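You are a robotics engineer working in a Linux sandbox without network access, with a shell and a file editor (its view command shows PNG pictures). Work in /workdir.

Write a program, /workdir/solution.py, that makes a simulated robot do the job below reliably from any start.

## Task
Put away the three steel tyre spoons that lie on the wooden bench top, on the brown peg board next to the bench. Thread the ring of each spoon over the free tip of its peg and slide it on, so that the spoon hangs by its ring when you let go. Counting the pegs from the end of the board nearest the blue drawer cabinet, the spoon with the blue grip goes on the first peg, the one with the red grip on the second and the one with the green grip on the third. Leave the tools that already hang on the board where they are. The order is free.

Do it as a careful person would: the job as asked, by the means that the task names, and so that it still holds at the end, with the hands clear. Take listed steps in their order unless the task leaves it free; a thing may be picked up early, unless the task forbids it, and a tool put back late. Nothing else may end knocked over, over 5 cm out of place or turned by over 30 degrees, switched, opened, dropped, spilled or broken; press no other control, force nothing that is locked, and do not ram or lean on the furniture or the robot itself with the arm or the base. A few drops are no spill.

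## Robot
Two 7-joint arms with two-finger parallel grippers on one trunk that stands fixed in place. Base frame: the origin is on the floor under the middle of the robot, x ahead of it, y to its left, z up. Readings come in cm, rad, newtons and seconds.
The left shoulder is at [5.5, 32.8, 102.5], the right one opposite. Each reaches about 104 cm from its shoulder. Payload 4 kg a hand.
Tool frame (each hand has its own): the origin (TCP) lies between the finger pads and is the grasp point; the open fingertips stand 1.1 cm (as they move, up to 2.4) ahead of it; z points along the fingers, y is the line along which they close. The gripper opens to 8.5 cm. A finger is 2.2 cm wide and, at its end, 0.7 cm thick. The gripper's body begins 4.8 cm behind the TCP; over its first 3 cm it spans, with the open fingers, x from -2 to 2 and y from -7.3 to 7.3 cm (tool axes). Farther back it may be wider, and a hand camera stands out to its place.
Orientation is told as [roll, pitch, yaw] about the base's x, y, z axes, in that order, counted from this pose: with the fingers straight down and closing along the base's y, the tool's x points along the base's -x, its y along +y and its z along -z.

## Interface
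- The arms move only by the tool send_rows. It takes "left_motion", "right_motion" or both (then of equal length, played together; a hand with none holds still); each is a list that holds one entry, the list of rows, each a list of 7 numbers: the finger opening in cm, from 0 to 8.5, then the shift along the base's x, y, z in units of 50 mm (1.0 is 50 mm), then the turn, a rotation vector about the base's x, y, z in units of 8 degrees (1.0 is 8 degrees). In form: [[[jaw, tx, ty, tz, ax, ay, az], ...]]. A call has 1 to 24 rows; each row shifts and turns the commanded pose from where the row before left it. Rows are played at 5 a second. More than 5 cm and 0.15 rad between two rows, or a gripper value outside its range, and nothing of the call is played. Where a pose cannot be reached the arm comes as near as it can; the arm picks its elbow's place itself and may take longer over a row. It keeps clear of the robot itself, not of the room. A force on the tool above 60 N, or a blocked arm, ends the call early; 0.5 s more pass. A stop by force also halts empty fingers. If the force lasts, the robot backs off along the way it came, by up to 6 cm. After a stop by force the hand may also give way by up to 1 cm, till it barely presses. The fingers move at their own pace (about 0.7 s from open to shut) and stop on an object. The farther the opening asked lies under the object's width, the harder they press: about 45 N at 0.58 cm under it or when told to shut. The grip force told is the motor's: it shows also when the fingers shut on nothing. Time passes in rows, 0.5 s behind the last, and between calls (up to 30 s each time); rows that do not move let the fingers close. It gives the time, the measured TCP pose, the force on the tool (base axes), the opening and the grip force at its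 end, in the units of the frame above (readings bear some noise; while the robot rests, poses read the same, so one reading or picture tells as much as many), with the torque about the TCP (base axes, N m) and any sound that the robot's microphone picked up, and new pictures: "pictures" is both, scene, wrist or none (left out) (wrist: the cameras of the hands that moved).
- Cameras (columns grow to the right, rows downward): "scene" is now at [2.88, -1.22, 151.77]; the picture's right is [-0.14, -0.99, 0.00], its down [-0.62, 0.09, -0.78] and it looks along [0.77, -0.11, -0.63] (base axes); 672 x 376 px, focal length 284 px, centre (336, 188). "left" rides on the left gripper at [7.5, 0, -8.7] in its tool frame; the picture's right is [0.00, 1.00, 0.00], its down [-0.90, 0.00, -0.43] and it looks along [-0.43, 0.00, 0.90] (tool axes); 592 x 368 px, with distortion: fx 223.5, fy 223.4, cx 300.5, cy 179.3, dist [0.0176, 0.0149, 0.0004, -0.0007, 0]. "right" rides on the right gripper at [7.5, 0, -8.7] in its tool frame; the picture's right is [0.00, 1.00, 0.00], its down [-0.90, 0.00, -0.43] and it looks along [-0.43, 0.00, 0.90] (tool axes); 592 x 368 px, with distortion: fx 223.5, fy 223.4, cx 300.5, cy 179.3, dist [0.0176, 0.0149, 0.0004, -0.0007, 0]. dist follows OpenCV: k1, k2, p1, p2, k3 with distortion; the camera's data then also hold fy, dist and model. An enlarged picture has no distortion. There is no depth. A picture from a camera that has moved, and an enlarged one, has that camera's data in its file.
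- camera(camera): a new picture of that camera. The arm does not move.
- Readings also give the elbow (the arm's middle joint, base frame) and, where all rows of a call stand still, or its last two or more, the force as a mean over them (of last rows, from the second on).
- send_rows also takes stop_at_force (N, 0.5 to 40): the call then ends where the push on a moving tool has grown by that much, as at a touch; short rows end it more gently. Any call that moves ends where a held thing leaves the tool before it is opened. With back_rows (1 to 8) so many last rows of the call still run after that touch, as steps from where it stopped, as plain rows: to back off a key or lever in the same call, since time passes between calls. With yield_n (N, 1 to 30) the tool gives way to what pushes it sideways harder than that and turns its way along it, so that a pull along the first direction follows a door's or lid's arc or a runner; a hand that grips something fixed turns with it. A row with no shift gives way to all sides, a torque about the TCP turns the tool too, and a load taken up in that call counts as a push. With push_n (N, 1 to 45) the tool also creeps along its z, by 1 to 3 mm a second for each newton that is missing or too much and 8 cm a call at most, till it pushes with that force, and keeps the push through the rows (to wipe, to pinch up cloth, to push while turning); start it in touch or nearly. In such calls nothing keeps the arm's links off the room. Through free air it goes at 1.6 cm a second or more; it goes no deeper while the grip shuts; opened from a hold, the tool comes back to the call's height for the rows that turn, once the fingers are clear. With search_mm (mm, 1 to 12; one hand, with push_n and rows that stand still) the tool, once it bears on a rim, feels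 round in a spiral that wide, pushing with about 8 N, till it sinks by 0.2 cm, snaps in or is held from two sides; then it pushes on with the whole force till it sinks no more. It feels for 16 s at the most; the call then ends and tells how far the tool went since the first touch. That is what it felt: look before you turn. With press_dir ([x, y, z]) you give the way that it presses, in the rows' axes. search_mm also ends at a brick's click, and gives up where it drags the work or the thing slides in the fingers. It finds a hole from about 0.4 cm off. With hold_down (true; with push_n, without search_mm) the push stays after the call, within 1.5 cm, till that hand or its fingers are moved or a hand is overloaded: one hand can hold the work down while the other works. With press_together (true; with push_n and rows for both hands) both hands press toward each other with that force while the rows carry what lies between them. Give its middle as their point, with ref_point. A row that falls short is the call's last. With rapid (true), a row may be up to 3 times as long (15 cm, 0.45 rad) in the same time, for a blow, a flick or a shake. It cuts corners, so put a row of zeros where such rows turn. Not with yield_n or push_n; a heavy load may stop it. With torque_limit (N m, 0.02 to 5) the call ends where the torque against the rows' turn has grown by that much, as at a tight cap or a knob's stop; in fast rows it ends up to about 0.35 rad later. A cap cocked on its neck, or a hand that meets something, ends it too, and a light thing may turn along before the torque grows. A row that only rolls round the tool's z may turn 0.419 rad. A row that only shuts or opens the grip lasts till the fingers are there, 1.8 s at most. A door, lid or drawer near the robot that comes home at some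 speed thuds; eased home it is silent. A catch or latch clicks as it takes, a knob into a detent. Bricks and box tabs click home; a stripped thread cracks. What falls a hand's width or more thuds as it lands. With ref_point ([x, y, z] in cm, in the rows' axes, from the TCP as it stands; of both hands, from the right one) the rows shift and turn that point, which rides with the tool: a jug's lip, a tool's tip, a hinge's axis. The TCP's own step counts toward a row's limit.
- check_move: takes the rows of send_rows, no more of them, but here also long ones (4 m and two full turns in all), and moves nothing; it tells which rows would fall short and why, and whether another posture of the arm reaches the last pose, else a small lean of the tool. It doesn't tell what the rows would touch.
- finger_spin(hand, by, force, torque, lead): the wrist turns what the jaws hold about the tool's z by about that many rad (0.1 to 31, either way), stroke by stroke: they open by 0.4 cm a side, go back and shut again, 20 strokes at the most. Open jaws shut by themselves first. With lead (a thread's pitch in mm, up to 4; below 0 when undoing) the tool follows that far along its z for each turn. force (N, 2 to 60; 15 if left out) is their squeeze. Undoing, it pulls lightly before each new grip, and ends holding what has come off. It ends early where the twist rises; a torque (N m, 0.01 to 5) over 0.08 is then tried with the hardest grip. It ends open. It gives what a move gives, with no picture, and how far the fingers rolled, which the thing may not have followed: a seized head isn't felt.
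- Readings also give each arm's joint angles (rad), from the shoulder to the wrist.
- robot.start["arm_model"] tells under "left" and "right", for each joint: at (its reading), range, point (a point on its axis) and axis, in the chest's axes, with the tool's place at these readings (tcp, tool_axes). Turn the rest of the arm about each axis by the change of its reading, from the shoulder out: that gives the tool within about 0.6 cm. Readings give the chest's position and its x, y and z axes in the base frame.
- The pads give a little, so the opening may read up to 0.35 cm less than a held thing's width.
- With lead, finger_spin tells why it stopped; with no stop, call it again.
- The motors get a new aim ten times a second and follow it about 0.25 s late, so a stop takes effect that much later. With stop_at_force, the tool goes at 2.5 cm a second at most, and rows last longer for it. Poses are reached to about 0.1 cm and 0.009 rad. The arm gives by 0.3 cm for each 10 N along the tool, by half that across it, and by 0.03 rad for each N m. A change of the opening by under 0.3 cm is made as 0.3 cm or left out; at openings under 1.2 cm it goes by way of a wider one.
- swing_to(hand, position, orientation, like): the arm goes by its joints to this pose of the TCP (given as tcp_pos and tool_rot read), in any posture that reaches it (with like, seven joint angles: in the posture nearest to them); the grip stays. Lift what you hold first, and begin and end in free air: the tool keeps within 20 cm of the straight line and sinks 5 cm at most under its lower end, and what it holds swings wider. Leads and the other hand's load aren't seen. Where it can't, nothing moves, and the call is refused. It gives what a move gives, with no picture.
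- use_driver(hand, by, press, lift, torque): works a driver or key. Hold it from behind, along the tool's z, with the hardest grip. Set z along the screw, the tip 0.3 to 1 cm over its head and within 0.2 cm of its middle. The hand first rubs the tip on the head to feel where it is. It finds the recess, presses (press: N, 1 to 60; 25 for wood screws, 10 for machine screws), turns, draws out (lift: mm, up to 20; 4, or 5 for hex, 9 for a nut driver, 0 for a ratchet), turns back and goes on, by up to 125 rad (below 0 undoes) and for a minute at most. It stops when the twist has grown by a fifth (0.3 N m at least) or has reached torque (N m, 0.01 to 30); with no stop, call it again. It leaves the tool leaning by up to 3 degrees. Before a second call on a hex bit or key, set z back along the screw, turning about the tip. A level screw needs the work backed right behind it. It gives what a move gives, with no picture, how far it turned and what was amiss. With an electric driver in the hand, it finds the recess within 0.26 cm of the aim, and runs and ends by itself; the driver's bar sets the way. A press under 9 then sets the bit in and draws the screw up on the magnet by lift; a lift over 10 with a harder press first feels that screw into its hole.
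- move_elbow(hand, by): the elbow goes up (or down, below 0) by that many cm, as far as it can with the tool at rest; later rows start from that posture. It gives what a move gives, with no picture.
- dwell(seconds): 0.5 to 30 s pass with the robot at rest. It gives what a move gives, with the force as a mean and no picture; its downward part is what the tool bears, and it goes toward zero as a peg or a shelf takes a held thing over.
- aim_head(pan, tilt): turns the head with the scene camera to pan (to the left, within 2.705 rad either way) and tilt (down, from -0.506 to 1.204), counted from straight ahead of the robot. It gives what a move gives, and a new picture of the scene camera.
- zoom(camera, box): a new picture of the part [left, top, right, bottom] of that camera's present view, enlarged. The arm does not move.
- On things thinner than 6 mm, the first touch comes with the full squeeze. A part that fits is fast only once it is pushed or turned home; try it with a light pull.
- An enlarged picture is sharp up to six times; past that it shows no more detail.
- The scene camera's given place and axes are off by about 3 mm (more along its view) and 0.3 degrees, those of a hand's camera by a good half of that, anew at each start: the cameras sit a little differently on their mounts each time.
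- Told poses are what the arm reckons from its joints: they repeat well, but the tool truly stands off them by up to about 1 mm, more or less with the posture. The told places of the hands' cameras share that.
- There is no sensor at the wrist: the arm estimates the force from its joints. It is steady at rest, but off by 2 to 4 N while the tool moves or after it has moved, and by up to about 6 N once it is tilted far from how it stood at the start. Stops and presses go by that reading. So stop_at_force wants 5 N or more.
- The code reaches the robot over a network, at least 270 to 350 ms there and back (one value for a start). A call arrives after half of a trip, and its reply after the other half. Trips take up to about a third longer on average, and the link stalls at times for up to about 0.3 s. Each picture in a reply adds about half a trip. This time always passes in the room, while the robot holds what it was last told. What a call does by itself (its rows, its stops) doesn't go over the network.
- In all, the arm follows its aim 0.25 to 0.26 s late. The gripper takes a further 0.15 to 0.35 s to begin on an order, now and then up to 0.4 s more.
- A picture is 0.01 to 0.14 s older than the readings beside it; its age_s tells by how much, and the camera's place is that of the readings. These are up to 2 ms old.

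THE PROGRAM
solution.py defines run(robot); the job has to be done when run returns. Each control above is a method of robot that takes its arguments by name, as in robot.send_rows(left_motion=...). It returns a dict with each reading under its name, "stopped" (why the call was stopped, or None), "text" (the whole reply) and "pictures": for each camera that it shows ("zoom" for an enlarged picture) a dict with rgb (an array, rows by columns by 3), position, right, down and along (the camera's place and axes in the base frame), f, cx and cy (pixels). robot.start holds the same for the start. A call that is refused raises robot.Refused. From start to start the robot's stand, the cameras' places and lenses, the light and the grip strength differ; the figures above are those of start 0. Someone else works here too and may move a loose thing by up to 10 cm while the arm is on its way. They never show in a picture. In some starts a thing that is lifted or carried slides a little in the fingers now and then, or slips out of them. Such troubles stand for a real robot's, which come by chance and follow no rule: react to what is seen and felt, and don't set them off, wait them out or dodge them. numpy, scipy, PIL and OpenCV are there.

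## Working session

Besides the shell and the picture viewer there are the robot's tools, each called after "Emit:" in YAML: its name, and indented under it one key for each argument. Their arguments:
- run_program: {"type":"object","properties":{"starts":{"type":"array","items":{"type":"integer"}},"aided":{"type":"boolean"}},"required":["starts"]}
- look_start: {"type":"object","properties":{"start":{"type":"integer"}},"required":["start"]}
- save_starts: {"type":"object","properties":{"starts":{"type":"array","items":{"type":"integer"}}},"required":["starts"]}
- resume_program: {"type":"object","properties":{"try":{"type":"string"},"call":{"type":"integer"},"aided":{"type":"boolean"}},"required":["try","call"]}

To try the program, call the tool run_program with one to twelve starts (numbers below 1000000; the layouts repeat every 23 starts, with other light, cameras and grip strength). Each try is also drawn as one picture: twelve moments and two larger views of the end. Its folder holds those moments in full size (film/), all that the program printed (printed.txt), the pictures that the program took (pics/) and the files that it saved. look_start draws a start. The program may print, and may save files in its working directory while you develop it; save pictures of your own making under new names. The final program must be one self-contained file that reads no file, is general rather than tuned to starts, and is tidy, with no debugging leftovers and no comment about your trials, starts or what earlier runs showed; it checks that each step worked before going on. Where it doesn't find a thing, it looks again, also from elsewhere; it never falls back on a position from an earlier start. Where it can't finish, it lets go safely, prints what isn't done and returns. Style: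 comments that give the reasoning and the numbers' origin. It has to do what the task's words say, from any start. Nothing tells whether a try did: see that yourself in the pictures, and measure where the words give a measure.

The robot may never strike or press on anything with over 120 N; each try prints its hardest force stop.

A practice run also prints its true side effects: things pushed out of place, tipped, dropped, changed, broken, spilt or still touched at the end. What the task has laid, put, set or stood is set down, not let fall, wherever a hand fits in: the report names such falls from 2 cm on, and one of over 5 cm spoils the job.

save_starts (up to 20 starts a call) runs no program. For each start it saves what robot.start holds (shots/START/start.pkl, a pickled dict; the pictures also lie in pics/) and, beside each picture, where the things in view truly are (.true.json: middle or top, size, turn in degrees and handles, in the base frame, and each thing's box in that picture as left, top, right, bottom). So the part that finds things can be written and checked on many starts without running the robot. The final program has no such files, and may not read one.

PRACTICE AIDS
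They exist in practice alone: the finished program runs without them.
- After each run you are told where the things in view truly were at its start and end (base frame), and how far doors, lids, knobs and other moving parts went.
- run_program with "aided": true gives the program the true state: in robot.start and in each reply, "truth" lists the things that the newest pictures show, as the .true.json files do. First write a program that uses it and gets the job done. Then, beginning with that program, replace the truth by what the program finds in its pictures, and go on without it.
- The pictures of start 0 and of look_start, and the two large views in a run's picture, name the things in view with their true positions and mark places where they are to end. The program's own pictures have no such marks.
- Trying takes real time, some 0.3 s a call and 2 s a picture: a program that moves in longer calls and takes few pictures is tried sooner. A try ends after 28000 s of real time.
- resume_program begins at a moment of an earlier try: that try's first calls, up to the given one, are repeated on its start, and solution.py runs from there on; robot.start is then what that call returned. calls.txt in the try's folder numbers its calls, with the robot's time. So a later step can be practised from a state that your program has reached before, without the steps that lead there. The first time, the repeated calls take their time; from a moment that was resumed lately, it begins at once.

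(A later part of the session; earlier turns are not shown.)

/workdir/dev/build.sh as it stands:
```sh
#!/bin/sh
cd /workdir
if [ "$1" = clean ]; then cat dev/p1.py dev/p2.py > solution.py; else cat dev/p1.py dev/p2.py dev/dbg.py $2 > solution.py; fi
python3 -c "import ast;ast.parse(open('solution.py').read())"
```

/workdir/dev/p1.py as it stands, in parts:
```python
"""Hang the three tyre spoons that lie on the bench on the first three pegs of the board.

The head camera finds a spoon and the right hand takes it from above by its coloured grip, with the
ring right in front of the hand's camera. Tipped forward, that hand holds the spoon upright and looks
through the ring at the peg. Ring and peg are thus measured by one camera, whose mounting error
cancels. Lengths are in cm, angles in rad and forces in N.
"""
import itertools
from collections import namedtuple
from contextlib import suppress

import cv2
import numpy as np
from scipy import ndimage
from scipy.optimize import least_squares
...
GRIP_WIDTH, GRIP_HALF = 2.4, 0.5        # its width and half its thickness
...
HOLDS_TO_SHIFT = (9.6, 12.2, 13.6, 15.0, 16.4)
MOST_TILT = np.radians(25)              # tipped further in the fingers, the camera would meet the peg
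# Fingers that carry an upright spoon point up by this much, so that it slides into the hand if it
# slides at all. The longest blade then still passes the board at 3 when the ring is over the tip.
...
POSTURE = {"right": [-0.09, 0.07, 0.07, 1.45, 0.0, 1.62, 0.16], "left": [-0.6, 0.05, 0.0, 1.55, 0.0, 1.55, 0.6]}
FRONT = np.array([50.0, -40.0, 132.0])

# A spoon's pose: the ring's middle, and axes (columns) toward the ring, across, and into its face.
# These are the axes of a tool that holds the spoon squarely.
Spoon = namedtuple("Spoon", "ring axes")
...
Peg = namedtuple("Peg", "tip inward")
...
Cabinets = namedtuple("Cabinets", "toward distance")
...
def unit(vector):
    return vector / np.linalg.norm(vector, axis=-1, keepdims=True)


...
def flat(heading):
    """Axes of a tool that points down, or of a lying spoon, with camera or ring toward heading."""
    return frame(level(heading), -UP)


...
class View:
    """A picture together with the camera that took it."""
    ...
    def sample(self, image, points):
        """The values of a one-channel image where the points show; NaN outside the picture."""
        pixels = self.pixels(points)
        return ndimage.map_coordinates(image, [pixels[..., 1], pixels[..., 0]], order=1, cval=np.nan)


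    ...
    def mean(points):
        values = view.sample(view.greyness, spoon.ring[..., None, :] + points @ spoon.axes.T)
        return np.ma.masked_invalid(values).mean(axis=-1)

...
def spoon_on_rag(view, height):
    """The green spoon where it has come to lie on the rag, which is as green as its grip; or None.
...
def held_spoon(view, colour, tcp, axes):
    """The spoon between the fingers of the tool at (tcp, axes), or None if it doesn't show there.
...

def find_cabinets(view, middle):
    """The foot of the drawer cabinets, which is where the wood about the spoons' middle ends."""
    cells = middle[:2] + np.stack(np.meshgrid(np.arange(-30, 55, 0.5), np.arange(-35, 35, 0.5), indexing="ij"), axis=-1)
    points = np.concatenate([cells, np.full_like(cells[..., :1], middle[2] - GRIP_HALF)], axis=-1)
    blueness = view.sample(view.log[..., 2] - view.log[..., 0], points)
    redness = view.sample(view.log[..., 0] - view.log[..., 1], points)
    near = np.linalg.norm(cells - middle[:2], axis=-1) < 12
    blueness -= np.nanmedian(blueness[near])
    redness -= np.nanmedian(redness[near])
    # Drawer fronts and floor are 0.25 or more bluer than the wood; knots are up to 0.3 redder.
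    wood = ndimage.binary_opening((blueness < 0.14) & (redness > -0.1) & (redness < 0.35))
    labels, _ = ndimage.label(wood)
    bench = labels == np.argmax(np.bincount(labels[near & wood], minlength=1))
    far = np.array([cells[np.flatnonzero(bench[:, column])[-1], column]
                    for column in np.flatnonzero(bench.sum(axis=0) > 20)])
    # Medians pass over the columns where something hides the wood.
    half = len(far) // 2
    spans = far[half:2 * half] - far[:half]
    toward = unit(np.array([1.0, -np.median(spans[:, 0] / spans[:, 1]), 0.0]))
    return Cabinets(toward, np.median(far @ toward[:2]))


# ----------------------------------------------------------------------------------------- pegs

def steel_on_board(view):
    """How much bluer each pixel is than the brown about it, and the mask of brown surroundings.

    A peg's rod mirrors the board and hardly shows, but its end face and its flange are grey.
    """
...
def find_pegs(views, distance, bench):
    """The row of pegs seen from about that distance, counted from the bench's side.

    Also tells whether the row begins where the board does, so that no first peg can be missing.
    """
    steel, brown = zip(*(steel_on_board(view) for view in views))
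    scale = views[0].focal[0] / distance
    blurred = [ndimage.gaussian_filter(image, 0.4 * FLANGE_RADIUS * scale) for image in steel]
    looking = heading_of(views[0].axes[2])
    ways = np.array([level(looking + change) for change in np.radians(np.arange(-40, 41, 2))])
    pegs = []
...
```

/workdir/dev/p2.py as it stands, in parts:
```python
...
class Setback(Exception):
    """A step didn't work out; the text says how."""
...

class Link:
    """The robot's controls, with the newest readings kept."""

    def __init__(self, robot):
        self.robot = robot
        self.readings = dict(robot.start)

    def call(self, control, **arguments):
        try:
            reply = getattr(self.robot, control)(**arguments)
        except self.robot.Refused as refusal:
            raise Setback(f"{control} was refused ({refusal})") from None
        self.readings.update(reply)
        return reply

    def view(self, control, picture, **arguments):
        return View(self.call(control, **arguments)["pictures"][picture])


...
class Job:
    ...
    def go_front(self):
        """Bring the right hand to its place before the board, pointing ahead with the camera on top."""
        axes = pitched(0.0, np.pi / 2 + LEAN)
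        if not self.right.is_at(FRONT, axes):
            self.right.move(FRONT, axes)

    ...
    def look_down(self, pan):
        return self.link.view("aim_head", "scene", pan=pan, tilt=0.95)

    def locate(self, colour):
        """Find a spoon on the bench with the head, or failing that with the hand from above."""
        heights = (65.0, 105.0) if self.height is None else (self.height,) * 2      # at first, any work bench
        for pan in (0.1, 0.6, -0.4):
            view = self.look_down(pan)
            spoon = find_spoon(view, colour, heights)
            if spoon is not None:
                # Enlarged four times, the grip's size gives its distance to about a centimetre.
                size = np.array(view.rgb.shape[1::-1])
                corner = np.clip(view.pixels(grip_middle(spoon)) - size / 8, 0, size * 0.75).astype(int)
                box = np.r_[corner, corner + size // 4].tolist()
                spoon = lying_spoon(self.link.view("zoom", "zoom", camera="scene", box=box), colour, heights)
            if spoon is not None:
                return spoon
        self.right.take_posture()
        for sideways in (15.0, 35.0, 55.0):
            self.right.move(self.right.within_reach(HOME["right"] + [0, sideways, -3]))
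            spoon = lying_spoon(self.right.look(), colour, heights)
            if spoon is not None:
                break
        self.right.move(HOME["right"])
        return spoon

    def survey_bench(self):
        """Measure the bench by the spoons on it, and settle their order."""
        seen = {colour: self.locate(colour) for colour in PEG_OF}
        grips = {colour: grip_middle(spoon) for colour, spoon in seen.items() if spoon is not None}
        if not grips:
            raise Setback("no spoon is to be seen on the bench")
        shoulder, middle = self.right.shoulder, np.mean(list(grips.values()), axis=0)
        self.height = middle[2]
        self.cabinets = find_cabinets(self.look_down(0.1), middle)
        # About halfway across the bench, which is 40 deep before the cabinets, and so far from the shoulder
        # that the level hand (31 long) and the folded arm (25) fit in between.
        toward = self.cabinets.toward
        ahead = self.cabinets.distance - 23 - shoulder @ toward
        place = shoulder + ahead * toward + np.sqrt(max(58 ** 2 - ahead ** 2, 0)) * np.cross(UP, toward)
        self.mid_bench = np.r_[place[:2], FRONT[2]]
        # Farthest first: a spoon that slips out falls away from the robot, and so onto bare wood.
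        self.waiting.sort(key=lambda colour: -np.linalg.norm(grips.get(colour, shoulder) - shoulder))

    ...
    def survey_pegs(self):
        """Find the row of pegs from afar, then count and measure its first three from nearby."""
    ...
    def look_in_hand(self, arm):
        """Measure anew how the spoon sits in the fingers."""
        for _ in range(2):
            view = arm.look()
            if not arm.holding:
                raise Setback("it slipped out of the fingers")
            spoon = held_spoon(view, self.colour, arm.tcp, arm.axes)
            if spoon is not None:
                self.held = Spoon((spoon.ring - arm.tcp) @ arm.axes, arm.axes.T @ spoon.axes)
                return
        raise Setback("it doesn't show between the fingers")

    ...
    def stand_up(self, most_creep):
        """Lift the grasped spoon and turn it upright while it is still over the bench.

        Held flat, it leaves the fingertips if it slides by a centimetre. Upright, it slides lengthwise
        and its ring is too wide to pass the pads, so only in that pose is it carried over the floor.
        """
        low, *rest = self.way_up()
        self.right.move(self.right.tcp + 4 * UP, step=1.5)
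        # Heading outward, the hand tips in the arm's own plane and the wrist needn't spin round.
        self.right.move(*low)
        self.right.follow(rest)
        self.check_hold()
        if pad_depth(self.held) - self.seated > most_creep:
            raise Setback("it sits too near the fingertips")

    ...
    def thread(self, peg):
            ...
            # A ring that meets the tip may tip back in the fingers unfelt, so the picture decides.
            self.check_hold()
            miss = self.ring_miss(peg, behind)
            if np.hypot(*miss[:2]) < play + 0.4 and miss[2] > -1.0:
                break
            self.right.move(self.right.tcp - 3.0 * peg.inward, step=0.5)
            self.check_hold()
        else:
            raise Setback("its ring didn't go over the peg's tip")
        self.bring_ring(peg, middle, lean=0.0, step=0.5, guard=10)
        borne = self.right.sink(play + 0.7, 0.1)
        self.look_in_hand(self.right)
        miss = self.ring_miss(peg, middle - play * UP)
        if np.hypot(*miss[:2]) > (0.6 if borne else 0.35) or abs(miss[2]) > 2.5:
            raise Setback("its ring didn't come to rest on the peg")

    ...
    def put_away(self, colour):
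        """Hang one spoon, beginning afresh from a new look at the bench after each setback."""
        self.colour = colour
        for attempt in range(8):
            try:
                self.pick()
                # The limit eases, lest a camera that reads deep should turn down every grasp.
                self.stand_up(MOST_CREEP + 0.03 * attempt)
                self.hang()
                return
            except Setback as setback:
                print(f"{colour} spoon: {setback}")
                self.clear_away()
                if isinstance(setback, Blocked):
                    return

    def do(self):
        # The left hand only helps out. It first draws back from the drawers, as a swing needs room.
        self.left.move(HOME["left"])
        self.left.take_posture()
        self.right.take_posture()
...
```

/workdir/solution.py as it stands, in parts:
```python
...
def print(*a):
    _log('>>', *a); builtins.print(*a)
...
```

View /tmp/a.png

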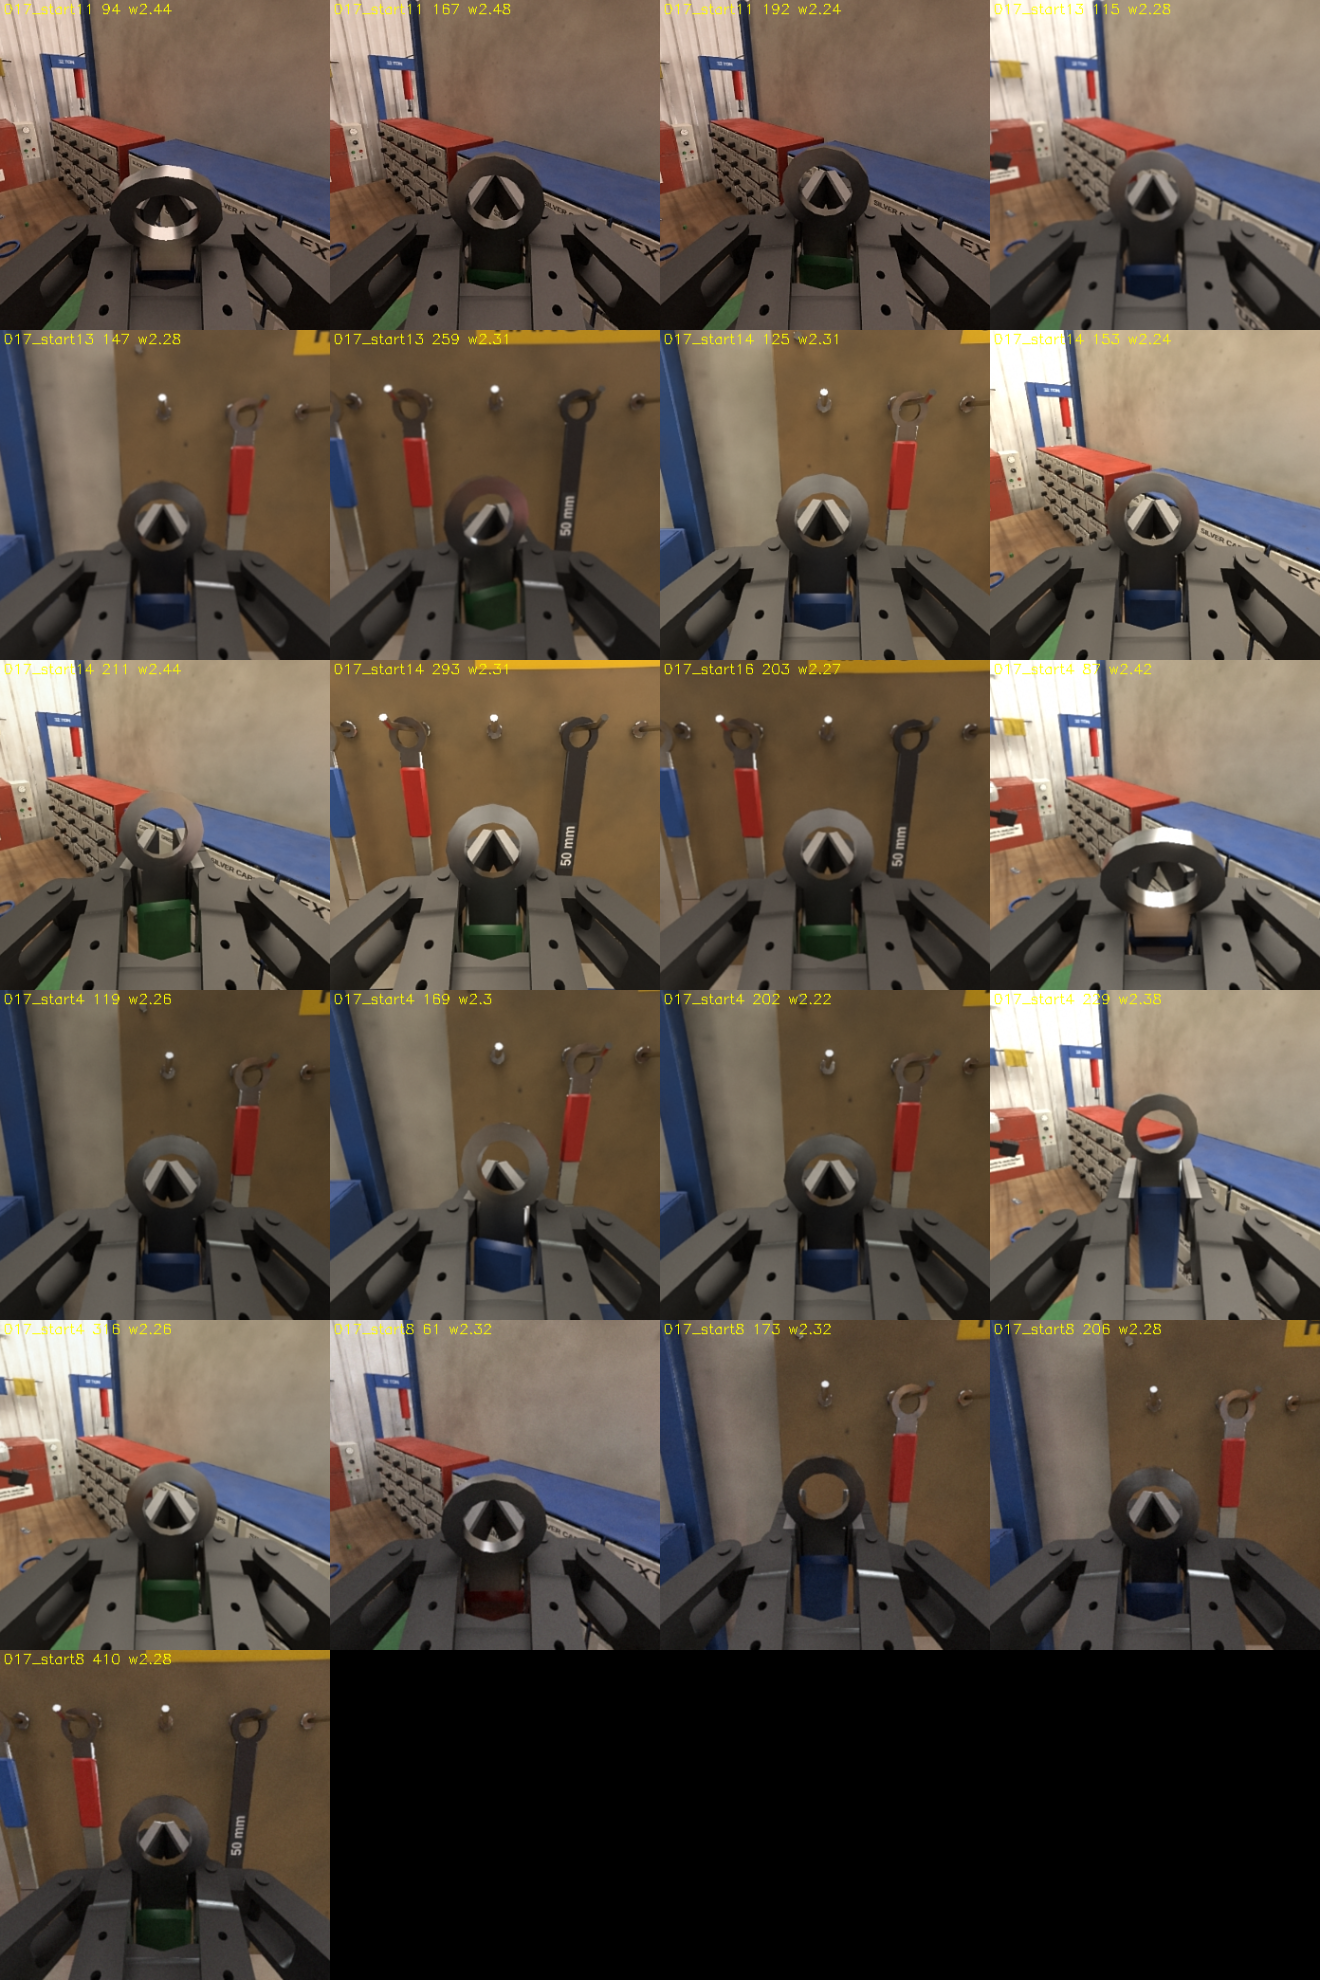

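```bash
cd /workdir; python3 - <<'EOF'
import re
p='dev/p1.py'; s=open(p).read()
old=s[:s.index('import itertools')]
new='''"""Hang the three tyre spoons that lie on the bench on the first three pegs of the board.

The head camera finds a spoon and the right hand takes it from above by its coloured grip, with the
ring right in front of the hand's camera. Low over the bench the hand tips forward until the spoon is
upright; then it carries it to the board and threads it. That one camera measures both ring and peg,
so its mounting error cancels.

Every step is checked. After a setback (a spoon was moved, has slid or has slipped out) whatever is
still held is laid back on the bench, and the spoon is looked for and taken afresh. The left hand only
brings over spoons that the right one can't take where they lie.

Lengths are in cm, angles in rad and forces in N.
"""
'''
s=s.replace(old,new)
s=s.replace('''MOST_TILT = np.radians(25)              # tipped further in the fingers, the camera would meet the peg
''','''MOST_TILT = np.radians(25)              # tipped further in the fingers, a spoon brings the camera too near the peg
''')
old=s[s.index('def find_cabinets'):s.index('# ----------------------------------------------------------------------------------------- pegs')]
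new='''def find_cabinets(view, middle):
    """The foot of the drawer cabinets, where the wood about the spoons' middle ends; or None."""
    # A map of the bench top in cells of 0.5, with its rows running away from the robot.
    cells = middle[:2] + np.moveaxis(np.mgrid[-30:55:0.5, -35:35:0.5], 0, -1)
    points = np.concatenate([cells, np.full_like(cells[..., :1], middle[2] - GRIP_HALF)], axis=-1)
    blueness = view.sample(view.log[..., 2] - view.log[..., 0], points)
    redness = view.sample(view.log[..., 0] - view.log[..., 1], points)
    near = np.linalg.norm(cells - middle[:2], axis=-1) < 12
    blueness -= np.nanmedian(blueness[near])
    redness -= np.nanmedian(redness[near])
    # Drawer fronts and floor are 0.25 or more bluer than the wood; knots are up to 0.3 redder.
    wood = ndimage.binary_opening((blueness < 0.14) & (redness > -0.1) & (redness < 0.35))
    labels, _ = ndimage.label(wood)
    bench = wood & (labels == np.argmax(np.bincount(labels[near & wood], minlength=1)))
    far = np.array([cells[np.flatnonzero(bench[:, column])[-1], column]
                    for column in np.flatnonzero(bench.sum(axis=0) > 20)])
    if len(far) < 40:                   # under 20 cm of edge gives no direction to speak of
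        return None
    # Medians pass over the columns where something hides the wood, as long as these are the fewer.
    half = len(far) // 2
    spans = far[half:2 * half] - far[:half]
    toward = unit(np.array([1.0, -np.median(spans[:, 0] / spans[:, 1]), 0.0]))
    distances = far @ toward[:2]
    distance = np.median(distances)
    return Cabinets(toward, distance) if np.median(np.abs(distances - distance)) < 1.5 else None


'''
s=s.replace(old,new)
s=s.replace('''    """The row of pegs seen from about that distance, counted from the bench's side.
''','''    """The row of pegs seen from about that distance, counted from the bench with the cabinets on it.
''')
open(p,'w').write(s)

p='dev/p2.py'; s=open(p).read()
s=s.replace('''        self.cabinets = find_cabinets(self.look_down(0.1), middle)
''','''        for pan in PANS:
            self.cabinets = find_cabinets(self.look_down(pan), middle)
            if self.cabinets is not None:
                break
        else:
            raise Setback("the bench's far edge is not to be seen")
''')
s=s.replace('for pan in (0.1, 0.6, -0.4):','for pan in PANS:')
s=s.replace('''        Held flat, it leaves the fingertips if it slides by a centimetre. Upright, it slides lengthwise
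        and its ring is too wide to pass the pads, so only in that pose is it carried over the floor.
''','''        Held flat, it leaves the fingertips if it slides by a centimetre. Upright, it slides lengthwise
        and its ring is too wide to pass the fingers, so only in that pose is it carried over the floor.
''')
s=s.replace('''raise Setback("it doesn't show between the fingers")''','''raise Setback("its grip no longer shows between the pads")''')
open(p,'w').write(s)
p='dev/p1.py'; s=open(p).read()
s=s.replace('''FRONT = np.array([50.0, -40.0, 132.0])
''','''FRONT = np.array([50.0, -40.0, 132.0])
# The head looks ahead first, then to the left and right by about a third of its field of view.
PANS = (0.1, 0.6, -0.4)
''')
open(p,'w').write(s)
EOF
dev/build.sh clean; cat > /tmp/tc.py <<'EOF'
import sys,glob,re,pickle,numpy as np
sys.path.insert(0,'/workdir')
import solution as S
for d in sorted(glob.glob('runs/01[3-7]_*')):
    L=open(d+'/log.txt').read().split('\n')
    i=[k for k,l in enumerate(L) if l.strip().startswith('bench')][0]
    n=int(L[i-1].split()[0])
    sp=[[float(x) for x in re.findall(r'-?\d+\.\d*',l)] for l in L[:i] if 'locate' in l]
    mid=np.mean([np.array(a[:3])-6.95*np.array(a[3:6]) for a in sp],axis=0)
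    v=S.View(pickle.load(open(f'{d}/{n:03d}.pkl','rb'))['pictures']['scene'])
    c=S.find_cabinets(v,mid)
    print(d,c and (c.toward.round(3),round(c.distance,1)), L[i][30:110])
print(S.spoon_on_rag(S.View(dict(rgb=np.full((376,672,3),90,np.uint8),position=[0,0,150],right=[0,-1,0],down=[-.8,0,-.6],along=[.6,0,-.8],f=284,cx=336,cy=188)),86.))
g=S.View(dict(rgb=np.full((376,672,3),90,np.uint8),position=[0,0,150],right=[0,-1,0],down=[-.8,0,-.6],along=[.6,0,-.8],f=284,cx=336,cy=188))
print(S.find_cabinets(g,np.array([40,0,86.])), S.find_cabinets(g,np.array([-140,0,86.])), S.find_pegs([g]*4,30,np.zeros(3)), S.held_spoon(g,'red',np.array([10,0,140.]),S.flat(0)))
EOF
python3 /tmp/tc.py; awk 'length>120' solution.py; python3 -m pyflakes solution.py 2>&1 | head
```

```text
runs/013_start11 (array([ 1., -0.,  0.]), np.float64(67.4)) binets(toward=array([ 1., -0.,  0.]), distance=np.float64(67.43587275368591)) [ 
runs/013_start4 (array([ 1., -0.,  0.]), np.float64(62.7)) binets(toward=array([ 1., -0.,  0.]), distance=np.float64(62.66611209681973)) [ 
runs/014_start0 (array([ 1., -0.,  0.]), np.float64(67.9)) binets(toward=array([ 1., -0.,  0.]), distance=np.float64(67.86232701953125)) [ 
runs/015_start11 (array([ 1., -0.,  0.]), np.float64(67.4)) binets(toward=array([ 1., -0.,  0.]), distance=np.float64(67.39878328179054)) [ 
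runs/015_start12 (array([ 1., -0.,  0.]), np.float64(67.9)) binets(toward=array([ 1., -0.,  0.]), distance=np.float64(67.84683838508795)) [ 
runs/015_start13 (array([ 1., -0.,  0.]), np.float64(63.1)) inets(toward=array([ 1., -0.,  0.]), distance=np.float64(63.126060757049466)) [ 
runs/015_start14 (array([ 1., -0.,  0.]), np.float64(67.7)) binets(toward=array([ 1., -0.,  0.]), distance=np.float64(67.65347773334571)) [ 
runs/015_start15 (array([ 1., -0.,  0.]), np.float64(67.7)) binets(toward=array([ 1., -0.,  0.]), distance=np.float64(67.68661382706625)) [ 
runs/015_start3 (array([1.   , 0.017, 0.   ]), np.float64(67.9)) binets(toward=array([1.  , 0.02, 0.  ]), distance=np.float64(67.90405270006896))
runs/015_start4 (array([ 1., -0.,  0.]), np.float64(62.7)) binets(toward=array([ 1., -0.,  0.]), distance=np.float64(62.65211631620615)) [ 
runs/015_start8 (array([ 1., -0.,  0.]), np.float64(68.0)) binets(toward=array([ 1., -0.,  0.]), distance=np.float64(67.9621528546185)) [ 4
runs/016_start1 (array([ 1., -0.,  0.]), np.float64(63.2)) binets(toward=array([ 1., -0.,  0.]), distance=np.float64(63.17738226589385)) [ 
runs/017_start11 (array([ 1., -0.,  0.]), np.float64(67.4)) binets(toward=array([ 1., -0.,  0.]), distance=np.float64(67.40056400337309)) [ 
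runs/017_start13 (array([ 1., -0.,  0.]), np.float64(63.1)) binets(toward=array([ 1., -0.,  0.]), distance=np.float64(63.12679770733402)) [ 
runs/017_start14 (array([ 1., -0.,  0.]), np.float64(67.7)) binets(toward=array([ 1., -0.,  0.]), distance=np.float64(67.6538399719926)) [ 4
runs/017_start16 (array([ 1., -0.,  0.]), np.float64(62.9)) binets(toward=array([ 1., -0.,  0.]), distance=np.float64(62.86685244822337)) [ 
runs/017_start17 (array([1.   , 0.018, 0.   ]), np.float64(67.6)) binets(toward=array([1.  , 0.02, 0.  ]), distance=np.float64(67.54267183523349))
runs/017_start18 (array([ 1., -0.,  0.]), np.float64(62.5)) binets(toward=array([ 1., -0.,  0.]), distance=np.float64(62.538061284376745)) [
runs/017_start4 (array([ 1., -0.,  0.]), np.float64(62.7)) inets(toward=array([ 1., -0.,  0.]), distance=np.float64(62.65095906896305)) [ 3
runs/017_start8 (array([ 1., -0.,  0.]), np.float64(68.0)) binets(toward=array([ 1., -0.,  0.]), distance=np.float64(67.96393122275853)) [ 
None
Cabinets(toward=array([ 1., -0.,  0.]), distance=np.float64(94.5)) None ([], False) None
python3.13: No module named pyflakes/workdir/solution.py:374: RuntimeWarning: All-NaN slice encountered
  blueness -= np.nanmedian(blueness[near])
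/workdir/solution.py:375: RuntimeWarning: All-NaN slice encountered
  redness -= np.nanmedian(redness[near])
```

```bash
cd /workdir; python3 - <<'EOF'
p='dev/p1.py'; s=open(p).read()
s=s.replace("np.flatnonzero(bench.sum(axis=0) > 20)])","np.flatnonzero((bench.sum(axis=0) > 20) & ~bench[-2])])")
open(p,'w').write(s)
p='dev/p2.py'; s=open(p).read()
s=s.replace('''class Link:
''','''class Missed(Setback):
    """The ring didn't find the peg, which may not be quite where it was measured."""


class Link:
''')
s=s.replace('''raise Setback("its ring didn't go over the peg's tip")''','''raise Missed("its ring didn't go over the peg's tip")''')
s=s.replace('''raise Setback("its ring didn't come to rest on the peg")''','''raise Missed("its ring didn't come to rest on the peg")''')
s=s.replace('''                if isinstance(setback, Blocked):
                    return
''','''                if isinstance(setback, Blocked):
                    return
                if isinstance(setback, Missed):
                    with suppress(Setback):
                        self.survey_pegs()
                    self.go_front()
''')
open(p,'w').write(s)
EOF
cat > dev/x3.py <<'EOF'

_done = set()
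def once(key):
    if key in _done: return False
    _done.add(key); return True
_blind = [False]
_fs = find_spoon
def find_spoon(view, colour, heights):
    return None if _blind[0] and view.eye[2] > 140 else _fs(view, colour, heights)
_pick = Job.pick
def pick(self):
    _blind[0] = once('b' + self.colour)
    if self.colour == 'blue' and once('p0'):
        self.pegs[0] = Peg(self.pegs[0].tip + [0, 1.3, 0], self.pegs[0].inward)
    if self.colour == 'green' and once('p2'):
        self.pegs[2] = Peg(self.pegs[2].tip + [0, 0, -1.3], self.pegs[2].inward)
    _pick(self)
    _blind[0] = False
Job.pick = pick
EOF
dev/build.sh dbg dev/x3.py
```

```text
(no output)
```

Emit:
run_program:
  starts: [17]

```text
start 17: the program ran to its end; ended at 2415 s after 1147 calls; force stops 0; side effects: none; picture: runs/018_start17/film.png
truly, at the start (base frame, cm): kart tyre spoon middle [33.0, 1.9, 86.5], turned 0.0 degrees; third peg top [80.9, -54.1, 138.3], turned -90.0 degrees; kart tyre spoon middle [40.9, 22.0, 86.5], turned 90.0 degrees; second peg top [80.9, -45.5, 138.3], turned -90.0 degrees; kart tyre spoon middle [48.6, -3.0, 86.5], turned 90.0 degrees; first peg top [80.9, -36.9, 138.3], turned -90.0 degrees; shop rag middle [40.8, 40.2, 86.1], its own corners [[50.7, 29.8, 86.1], [51.3, 49.5, 86.1], [31.4, 50.2, 86.1], [30.8, 30.5, 86.1]], 100% lying open; green valve cap drawer middle [75.3, 31.5, 114.5], slid to 0.0 (shut 0.0, open 14.0); snap-in stem drawer middle [75.3, 31.5, 106.0], slid to 0.0 (shut 0.0, open 14.0); black valve cap drawer middle [75.3, 45.0, 114.5], slid to 0.0 (shut 0.0, open 14.0); seventy millimetre extension drawer middle [75.3, 45.0, 106.0], slid to 0.0 (shut 0.0, open 14.0); black bolt drawer middle [75.3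, 31.5, 97.5], slid to 0.0 (shut 0.0, open 14.0); silver valve cap drawer middle [75.3, 18.0, 114.5], slid to 0.0 (shut 0.0, open 14.0); clamp-in stem drawer middle [75.3, 18.0, 106.0], slid to 0.0 (shut 0.0, open 14.0); chrome bolt drawer middle [75.3, 45.0, 97.5], slid to 0.0 (shut 0.0, open 14.0); spare stud drawer middle [75.3, 18.0, 97.5], slid to 0.0 (shut 0.0, open 14.0)
truly, at the end (base frame, cm): kart tyre spoon middle [41.0, 6.2, 86.5], turned 138.0 degrees; third peg top [80.9, -54.1, 138.3], turned -90.0 degrees; kart tyre spoon middle [81.2, -45.5, 127.1], turned 90.0 degrees; second peg top [80.9, -45.5, 138.3], turned -90.0 degrees; kart tyre spoon middle [38.5, 3.4, 87.2], turned 138.0 degrees; first peg top [80.9, -36.9, 138.3], turned -90.0 degrees; shop rag middle [40.8, 40.2, 86.1], its own corners [[50.7, 29.8, 86.1], [51.3, 49.5, 86.1], [31.4, 50.2, 86.1], [30.8, 30.5, 86.1]], 100% lying open; hub nut spanner middle [81.5, -62.7, 122.3], turned -90.0 degrees; hub ring middle [38.0, 79.7, 86.5], turned -90.0 degrees; fifty millimetre extension drawer middle [75.3, -9.0, 114.5], slid to 0.0 (shut 0.0, open 14.0)
truly, parts that move: green valve cap drawer slides from 0 (shut) to 140 (open) mm: 0 at the start, 0 to 0 on the way, 0 at the end; snap-in stem drawer slides from 0 (shut) to 140 (open) mm: 0 at the start, 0 to 0 on the way, 0 at the end; black valve cap drawer slides from 0 (shut) to 140 (open) mm: 0 at the start, 0 to 0 on the way, 0 at the end; seventy millimetre extension drawer slides from 0 (shut) to 140 (open) mm: 0 at the start, 0 to 0 on the way, 0 at the end; black bolt drawer slides from 0 (shut) to 140 (open) mm: 0 at the start, 0 to 0 on the way, 0 at the end; silver valve cap drawer slides from 0 (shut) to 140 (open)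 mm: 0 at the start, 0 to 0 on the way, 0 at the end; clamp-in stem drawer slides from 0 (shut) to 140 (open) mm: 0 at the start, 0 to 0 on the way, 0 at the end; chrome bolt drawer slides from 0 (shut) to 140 (open) mm: 0 at the start, 0 to 0 on the way, 0 at the end
row's line, as far along as the tool got)
blue spoon: it has slid too far in the fingers
blue spoon: its grip no longer shows between the pads
green spoon: it isn't to be seen on the bench
blue spoon, at the peg's tip: a move was stopped (stopped in row 10 (right hand): the force on the tool changed by as much as was asked; the commanded pose now lies on the row's line, as far along as the tool got)
blue spoon, at the peg's tip: a move was stopped (stopped in row 10 (right hand): the force on the tool changed by as much as was asked; the commanded pose now lies on the row's line, as far along as the tool got)
blue spoon: it has slid too far in the fingers
blue spoon: its grip no longer shows between the pads
blue spoon, at the peg's tip: a move was stopped (stopped in row 10 (right hand): the force on the tool changed by as much as was asked; the commanded pose now lies on the row's line, as far along as the tool got)
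blue spoon, at the peg's tip: a move was stopped (stopped in row 10 (right hand): the force on the tool changed by as much as was asked; the commanded pose now lies on the row's line, as far along as the tool got)
blue spoon: it has slid too far in the fingers
blue spoon: it has slid too far in the fingers
blue spoon, at the peg's tip: a move was stopped (stopped in row 10 (right hand): the force on the tool changed by as much as was asked; the commanded pose now lies on the row's line, as far along as the tool got)
blue spoon, at the peg's tip: a move was stopped (stopped in row 10 (right hand): the force on the tool changed by as much as was asked; the commanded pose now lies on the row's line, as far along as the tool got)
blue spoon: it has slid too far in the fingers
blue spoon: its grip no longer shows between the pads
blue spoon, at the peg's tip: a move was stopped (stopped in row 10 (right hand): the force on the tool changed by as much as was asked; the commanded pose now lies on the row's line, as far along as the tool got)
blue spoon, at the peg's tip: a move was stopped (stopped in row 10 (right hand): the force on the tool changed by as much as was asked; the commanded pose now lies on the row's line, as far along as the tool got)
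blue spoon: it has slid too far in the fingers
blue spoon: it has slid too far in the fingers
green spoon: it doesn't show under the hand
green spoon: it isn't to be seen on the bench
Not done: the blue spoon is not on its peg.
The red spoon hangs on peg 2.
Not done: the green spoon is not on its peg.
```

```bash
cd /workdir; grep -n "locate\|>>\|pegs\|in_hand" runs/018_start17/log.txt | sed -e 's/array//g; s/  */ /g' | cut -c1-120 | sed -n 1,46p; echo ...; grep -n "locate\|>> green\|lying green" runs/018_start17/log.txt | sed -e 's/array//g; s/  */ /g' | cut -c1-120 | sed -n 5,70p
```

```text
7: locate ['blue'] -> ('ring', ([59.72, -3.37, 86.54]), 'u', ([1., 0., 0.]))
11: locate ['red'] -> ('ring', ([50.71, 21.51, 86.39]), 'u', ([1. , 0.01, 0. ]))
15: locate ['green'] -> ('ring', ([ 32.82, -12.35, 86.89]), 'u', ([ 0.02, -1. , 0. ]))
27: pegs [([ 76.82, -36.45, 138.64]), ([ 76.87, -45.08, 138.65]), ([ 76.82, -53.72, 138.69]), ([ 76.76, -62.28, 138.74])
36: pegs [([ 76.76, -36.52, 138.63]), ([ 76.77, -45.15, 138.65]), ([ 76.77, -53.78, 138.67])] [ 1. 0. -0.] True
49: locate ['red'] -> ('ring', ([51.12, 22.43, 86.62]), 'u', ([1. , 0.01, 0. ]))
68: in_hand [ 8.08 -0.34 2.06] tilt -1.1 creep -0.01
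72: in_hand [ 8.16 -0.34 1.96] tilt -1.0 creep -0.09
75: in_hand [ 8.09 -0.33 1.98] tilt -1.1 creep -0.09
79: in_hand [ 8.13 -0.33 1.95] tilt -1.0 creep -0.11
84: in_hand [ 8.14 -0.38 1.96] tilt -0.9 creep -0.08
106: locate ['blue'] -> None
107:>> blue spoon: it isn't to be seen on the bench
115: locate ['green'] -> ('ring', ([ 33.16, -11.43, 86.55]), 'u', ([-0.01, -1. , 0. ]))
133: in_hand [ 8.1 -0.32 2.37] tilt -0.7 creep 0.49
134:>> green spoon: it sits too near the fingertips
136: in_hand [ 8.1 -0.31 2.39] tilt -0.7 creep 0.50
148: locate ['green'] -> ('ring', ([49.58, 15.67, 86.58]), 'u', ([0.68, 0.74, 0. ]))
166: in_hand [ 8.11 -0.36 1.99] tilt -0.6 creep 0.07
170: in_hand [ 8.21 -0.35 1.84] tilt -0.4 creep -0.05
173: in_hand [ 8.2 -0.35 1.82] tilt -0.2 creep -0.04
176:>> green spoon, at the peg's tip: a move was stopped (stopped in row 10 (right hand): the force on the tool changed 
178: in_hand [ 8.16 -0.41 0.61] tilt 8.5 creep -0.00
182: in_hand [ 7.97 -0.35 0.64] tilt 8.3 creep -0.02
185: in_hand [ 8.03 -0.35 0.66] tilt 8.2 creep -0.01
188:>> green spoon, at the peg's tip: a move was stopped (stopped in row 10 (right hand): the force on the tool changed 
190: in_hand [ 7.68 -0.31 -0.53] tilt 16.5 creep -0.09
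194: in_hand [ 7.67 -0.34 -0.5 ] tilt 16.3 creep -0.08
197: in_hand [ 7.63 -0.31 -0.57] tilt 16.6 creep -0.13
200:>> green spoon, at the peg's tip: a move was stopped (stopped in row 10 (right hand): the force on the tool changed 
202: in_hand [ 7.16 -0.3 -1.76] tilt 25.3 creep -0.19
204: in_hand [ 7.17 -0.29 -1.77] tilt 25.6 creep -0.16
208:>> green spoon: it has slid too far in the fingers
211: in_hand [ 7.07 -0.32 -1.75] tilt 25.5 creep -0.21
223: locate ['green'] -> ('ring', ([49.51, 15.64, 86.58]), 'u', ([0.68, 0.73, 0. ]))
241: in_hand [ 8.04 -0.3 1.89] tilt -0.7 creep -0.05
245: in_hand [ 8.09 -0.35 1.89] tilt -0.3 creep 0.01
248: in_hand [ 8.11 -0.32 1.85] tilt -0.4 creep -0.05
251:>> green spoon, at the peg's tip: a move was stopped (stopped in row 10 (right hand): the force on the tool changed 
253: in_hand [ 8.01 -0.38 0.66] tilt 8.2 creep -0.04
257: in_hand [ 7.98 -0.31 0.62] tilt 8.0 creep -0.09
260: in_hand [ 7.95 -0.34 0.69] tilt 7.6 creep -0.09
263:>> green spoon, at the peg's tip: a move was stopped (stopped in row 10 (right hand): the force on the tool changed 
265: in_hand [ 7.67 -0.34 -0.5 ] tilt 16.2 creep -0.11
269: in_hand [ 7.62 -0.31 -0.5 ] tilt 16.3 creep -0.10
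272: in_hand [ 7.63 -0.27 -0.5 ] tilt 16.2 creep -0.12
...
49: locate ['red'] -> ('ring', ([51.12, 22.43, 86.62]), 'u', ([1. , 0.01, 0. ]))
106: locate ['blue'] -> None
113: lying green (([ 33.16, -11.43, 86.55]), ([-0.01, -1. , 0. ]))
115: locate ['green'] -> ('ring', ([ 33.16, -11.43, 86.55]), 'u', ([-0.01, -1. , 0. ]))
119: lying green (([ 33.37, -12.15, 86.63]), ([ 0., -1., 0.]))
134:>> green spoon: it sits too near the fingertips
147: lying green (([49.58, 15.67, 86.58]), ([0.67, 0.74, 0. ]))
148: locate ['green'] -> ('ring', ([49.58, 15.67, 86.58]), 'u', ([0.68, 0.74, 0. ]))
152: lying green (([49.67, 16.52, 86.7 ]), ([0.67, 0.74, 0. ]))
176:>> green spoon, at the peg's tip: a move was stopped (stopped in row 10 (right hand): the force on the tool changed 
188:>> green spoon, at the peg's tip: a move was stopped (stopped in row 10 (right hand): the force on the tool changed 
200:>> green spoon, at the peg's tip: a move was stopped (stopped in row 10 (right hand): the force on the tool changed 
208:>> green spoon: it has slid too far in the fingers
222: lying green (([49.51, 15.64, 86.58]), ([0.68, 0.73, 0. ]))
223: locate ['green'] -> ('ring', ([49.51, 15.64, 86.58]), 'u', ([0.68, 0.73, 0. ]))
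227: lying green (([49.57, 16.48, 86.7 ]), ([0.67, 0.74, 0. ]))
251:>> green spoon, at the peg's tip: a move was stopped (stopped in row 10 (right hand): the force on the tool changed 
263:>> green spoon, at the peg's tip: a move was stopped (stopped in row 10 (right hand): the force on the tool changed 
275:>> green spoon, at the peg's tip: a move was stopped (stopped in row 10 (right hand): the force on the tool changed 
287:>> green spoon, at the peg's tip: a move was stopped (stopped in row 9 (right hand): the force on the tool changed b
295:>> green spoon: it has slid too far in the fingers
309: lying green (([49.4 , 15.4 , 86.57]), ([0.68, 0.73, 0. ]))
310: locate ['green'] -> ('ring', ([49.4 , 15.4 , 86.57]), 'u', ([0.68, 0.73, 0. ]))
314: lying green (([49.47, 16.23, 86.64]), ([0.68, 0.74, 0. ]))
338:>> green spoon, at the peg's tip: a move was stopped (stopped in row 10 (right hand): the force on the tool changed 
350:>> green spoon, at the peg's tip: a move was stopped (stopped in row 10 (right hand): the force on the tool changed 
362:>> green spoon, at the peg's tip: a move was stopped (stopped in row 10 (right hand): the force on the tool changed 
374:>> green spoon, at the peg's tip: a move was stopped (stopped in row 10 (right hand): the force on the tool changed 
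382:>> green spoon: it has slid too far in the fingers
396: lying green (([49.49, 15.81, 86.56]), ([0.67, 0.74, 0. ]))
397: locate ['green'] -> ('ring', ([49.49, 15.81, 86.56]), 'u', ([0.67, 0.74, 0. ]))
401: lying green (([49.55, 16.66, 86.71]), ([0.67, 0.74, 0. ]))
425:>> green spoon, at the peg's tip: a move was stopped (stopped in row 10 (right hand): the force on the tool changed 
437:>> green spoon, at the peg's tip: a move was stopped (stopped in row 10 (right hand): the force on the tool changed 
449:>> green spoon, at the peg's tip: a move was stopped (stopped in row 10 (right hand): the force on the tool changed 
457:>> green spoon: it has slid too far in the fingers
471: lying green (([49.53, 15.63, 86.56]), ([0.67, 0.74, 0. ]))
472: locate ['green'] -> ('ring', ([49.53, 15.63, 86.56]), 'u', ([0.68, 0.74, 0. ]))
476: lying green (([49.59, 16.49, 86.67]), ([0.67, 0.74, 0. ]))
500:>> green spoon, at the peg's tip: a move was stopped (stopped in row 10 (right hand): the force on the tool changed 
512:>> green spoon, at the peg's tip: a move was stopped (stopped in row 9 (right hand): the force on the tool changed b
524:>> green spoon, at the peg's tip: a move was stopped (stopped in row 10 (right hand): the force on the tool changed 
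536:>> green spoon, at the peg's tip: a move was stopped (stopped in row 10 (right hand): the force on the tool changed 
544:>> green spoon: it has slid too far in the fingers
558: lying green (([49.4 , 15.48, 86.57]), ([0.68, 0.74, 0. ]))
559: locate ['green'] -> ('ring', ([49.4 , 15.48, 86.57]), 'u', ([0.68, 0.74, 0. ]))
563: lying green (([49.46, 16.3 , 86.67]), ([0.67, 0.74, 0. ]))
587:>> green spoon, at the peg's tip: a move was stopped (stopped in row 10 (right hand): the force on the tool changed 
599:>> green spoon, at the peg's tip: a move was stopped (stopped in row 10 (right hand): the force on the tool changed 
611:>> green spoon, at the peg's tip: a move was stopped (stopped in row 10 (right hand): the force on the tool changed 
619:>> green spoon: it has slid too far in the fingers
633: lying green (([49.37, 15.56, 86.57]), ([0.68, 0.74, 0. ]))
634: locate ['green'] -> ('ring', ([49.37, 15.56, 86.57]), 'u', ([0.68, 0.74, 0. ]))
638: lying green (([49.43, 16.35, 86.72]), ([0.67, 0.74, 0. ]))
662:>> green spoon, at the peg's tip: a move was stopped (stopped in row 10 (right hand): the force on the tool changed 
674:>> green spoon, at the peg's tip: a move was stopped (stopped in row 10 (right hand): the force on the tool changed 
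686:>> green spoon, at the peg's tip: a move was stopped (stopped in row 10 (right hand): the force on the tool changed 
698:>> green spoon, at the peg's tip: a move was stopped (stopped in row 10 (right hand): the force on the tool changed 
706:>> green spoon: it has slid too far in the fingers
736: locate ['blue'] -> ('ring', ([59.73, -3.38, 86.52]), 'u', ([1., 0., 0.]))
801: locate ['blue'] -> ('ring', ([50.07, 15.75, 86.73]), 'u', ([0.66, 0.75, 0. ]))
851: locate ['blue'] -> ('ring', ([47.06, 11.18, 86.84]), 'u', ([0.74, 0.67, 0. ]))
915: locate ['blue'] -> ('ring', ([50.12, 15.93, 86.73]), 'u', ([0.67, 0.74, 0. ]))
965: locate ['blue'] -> ('ring', ([45.9 , 12.25, 86.86]), 'u', ([0.59, 0.81, 0. ]))
1029: locate ['blue'] -> ('ring', ([50.06, 16.08, 86.72]), 'u', ([0.66, 0.75, 0. ]))
1075: locate ['blue'] -> ('ring', ([46.31, 11.55, 86.87]), 'u', ([0.68, 0.74, 0. ]))
```

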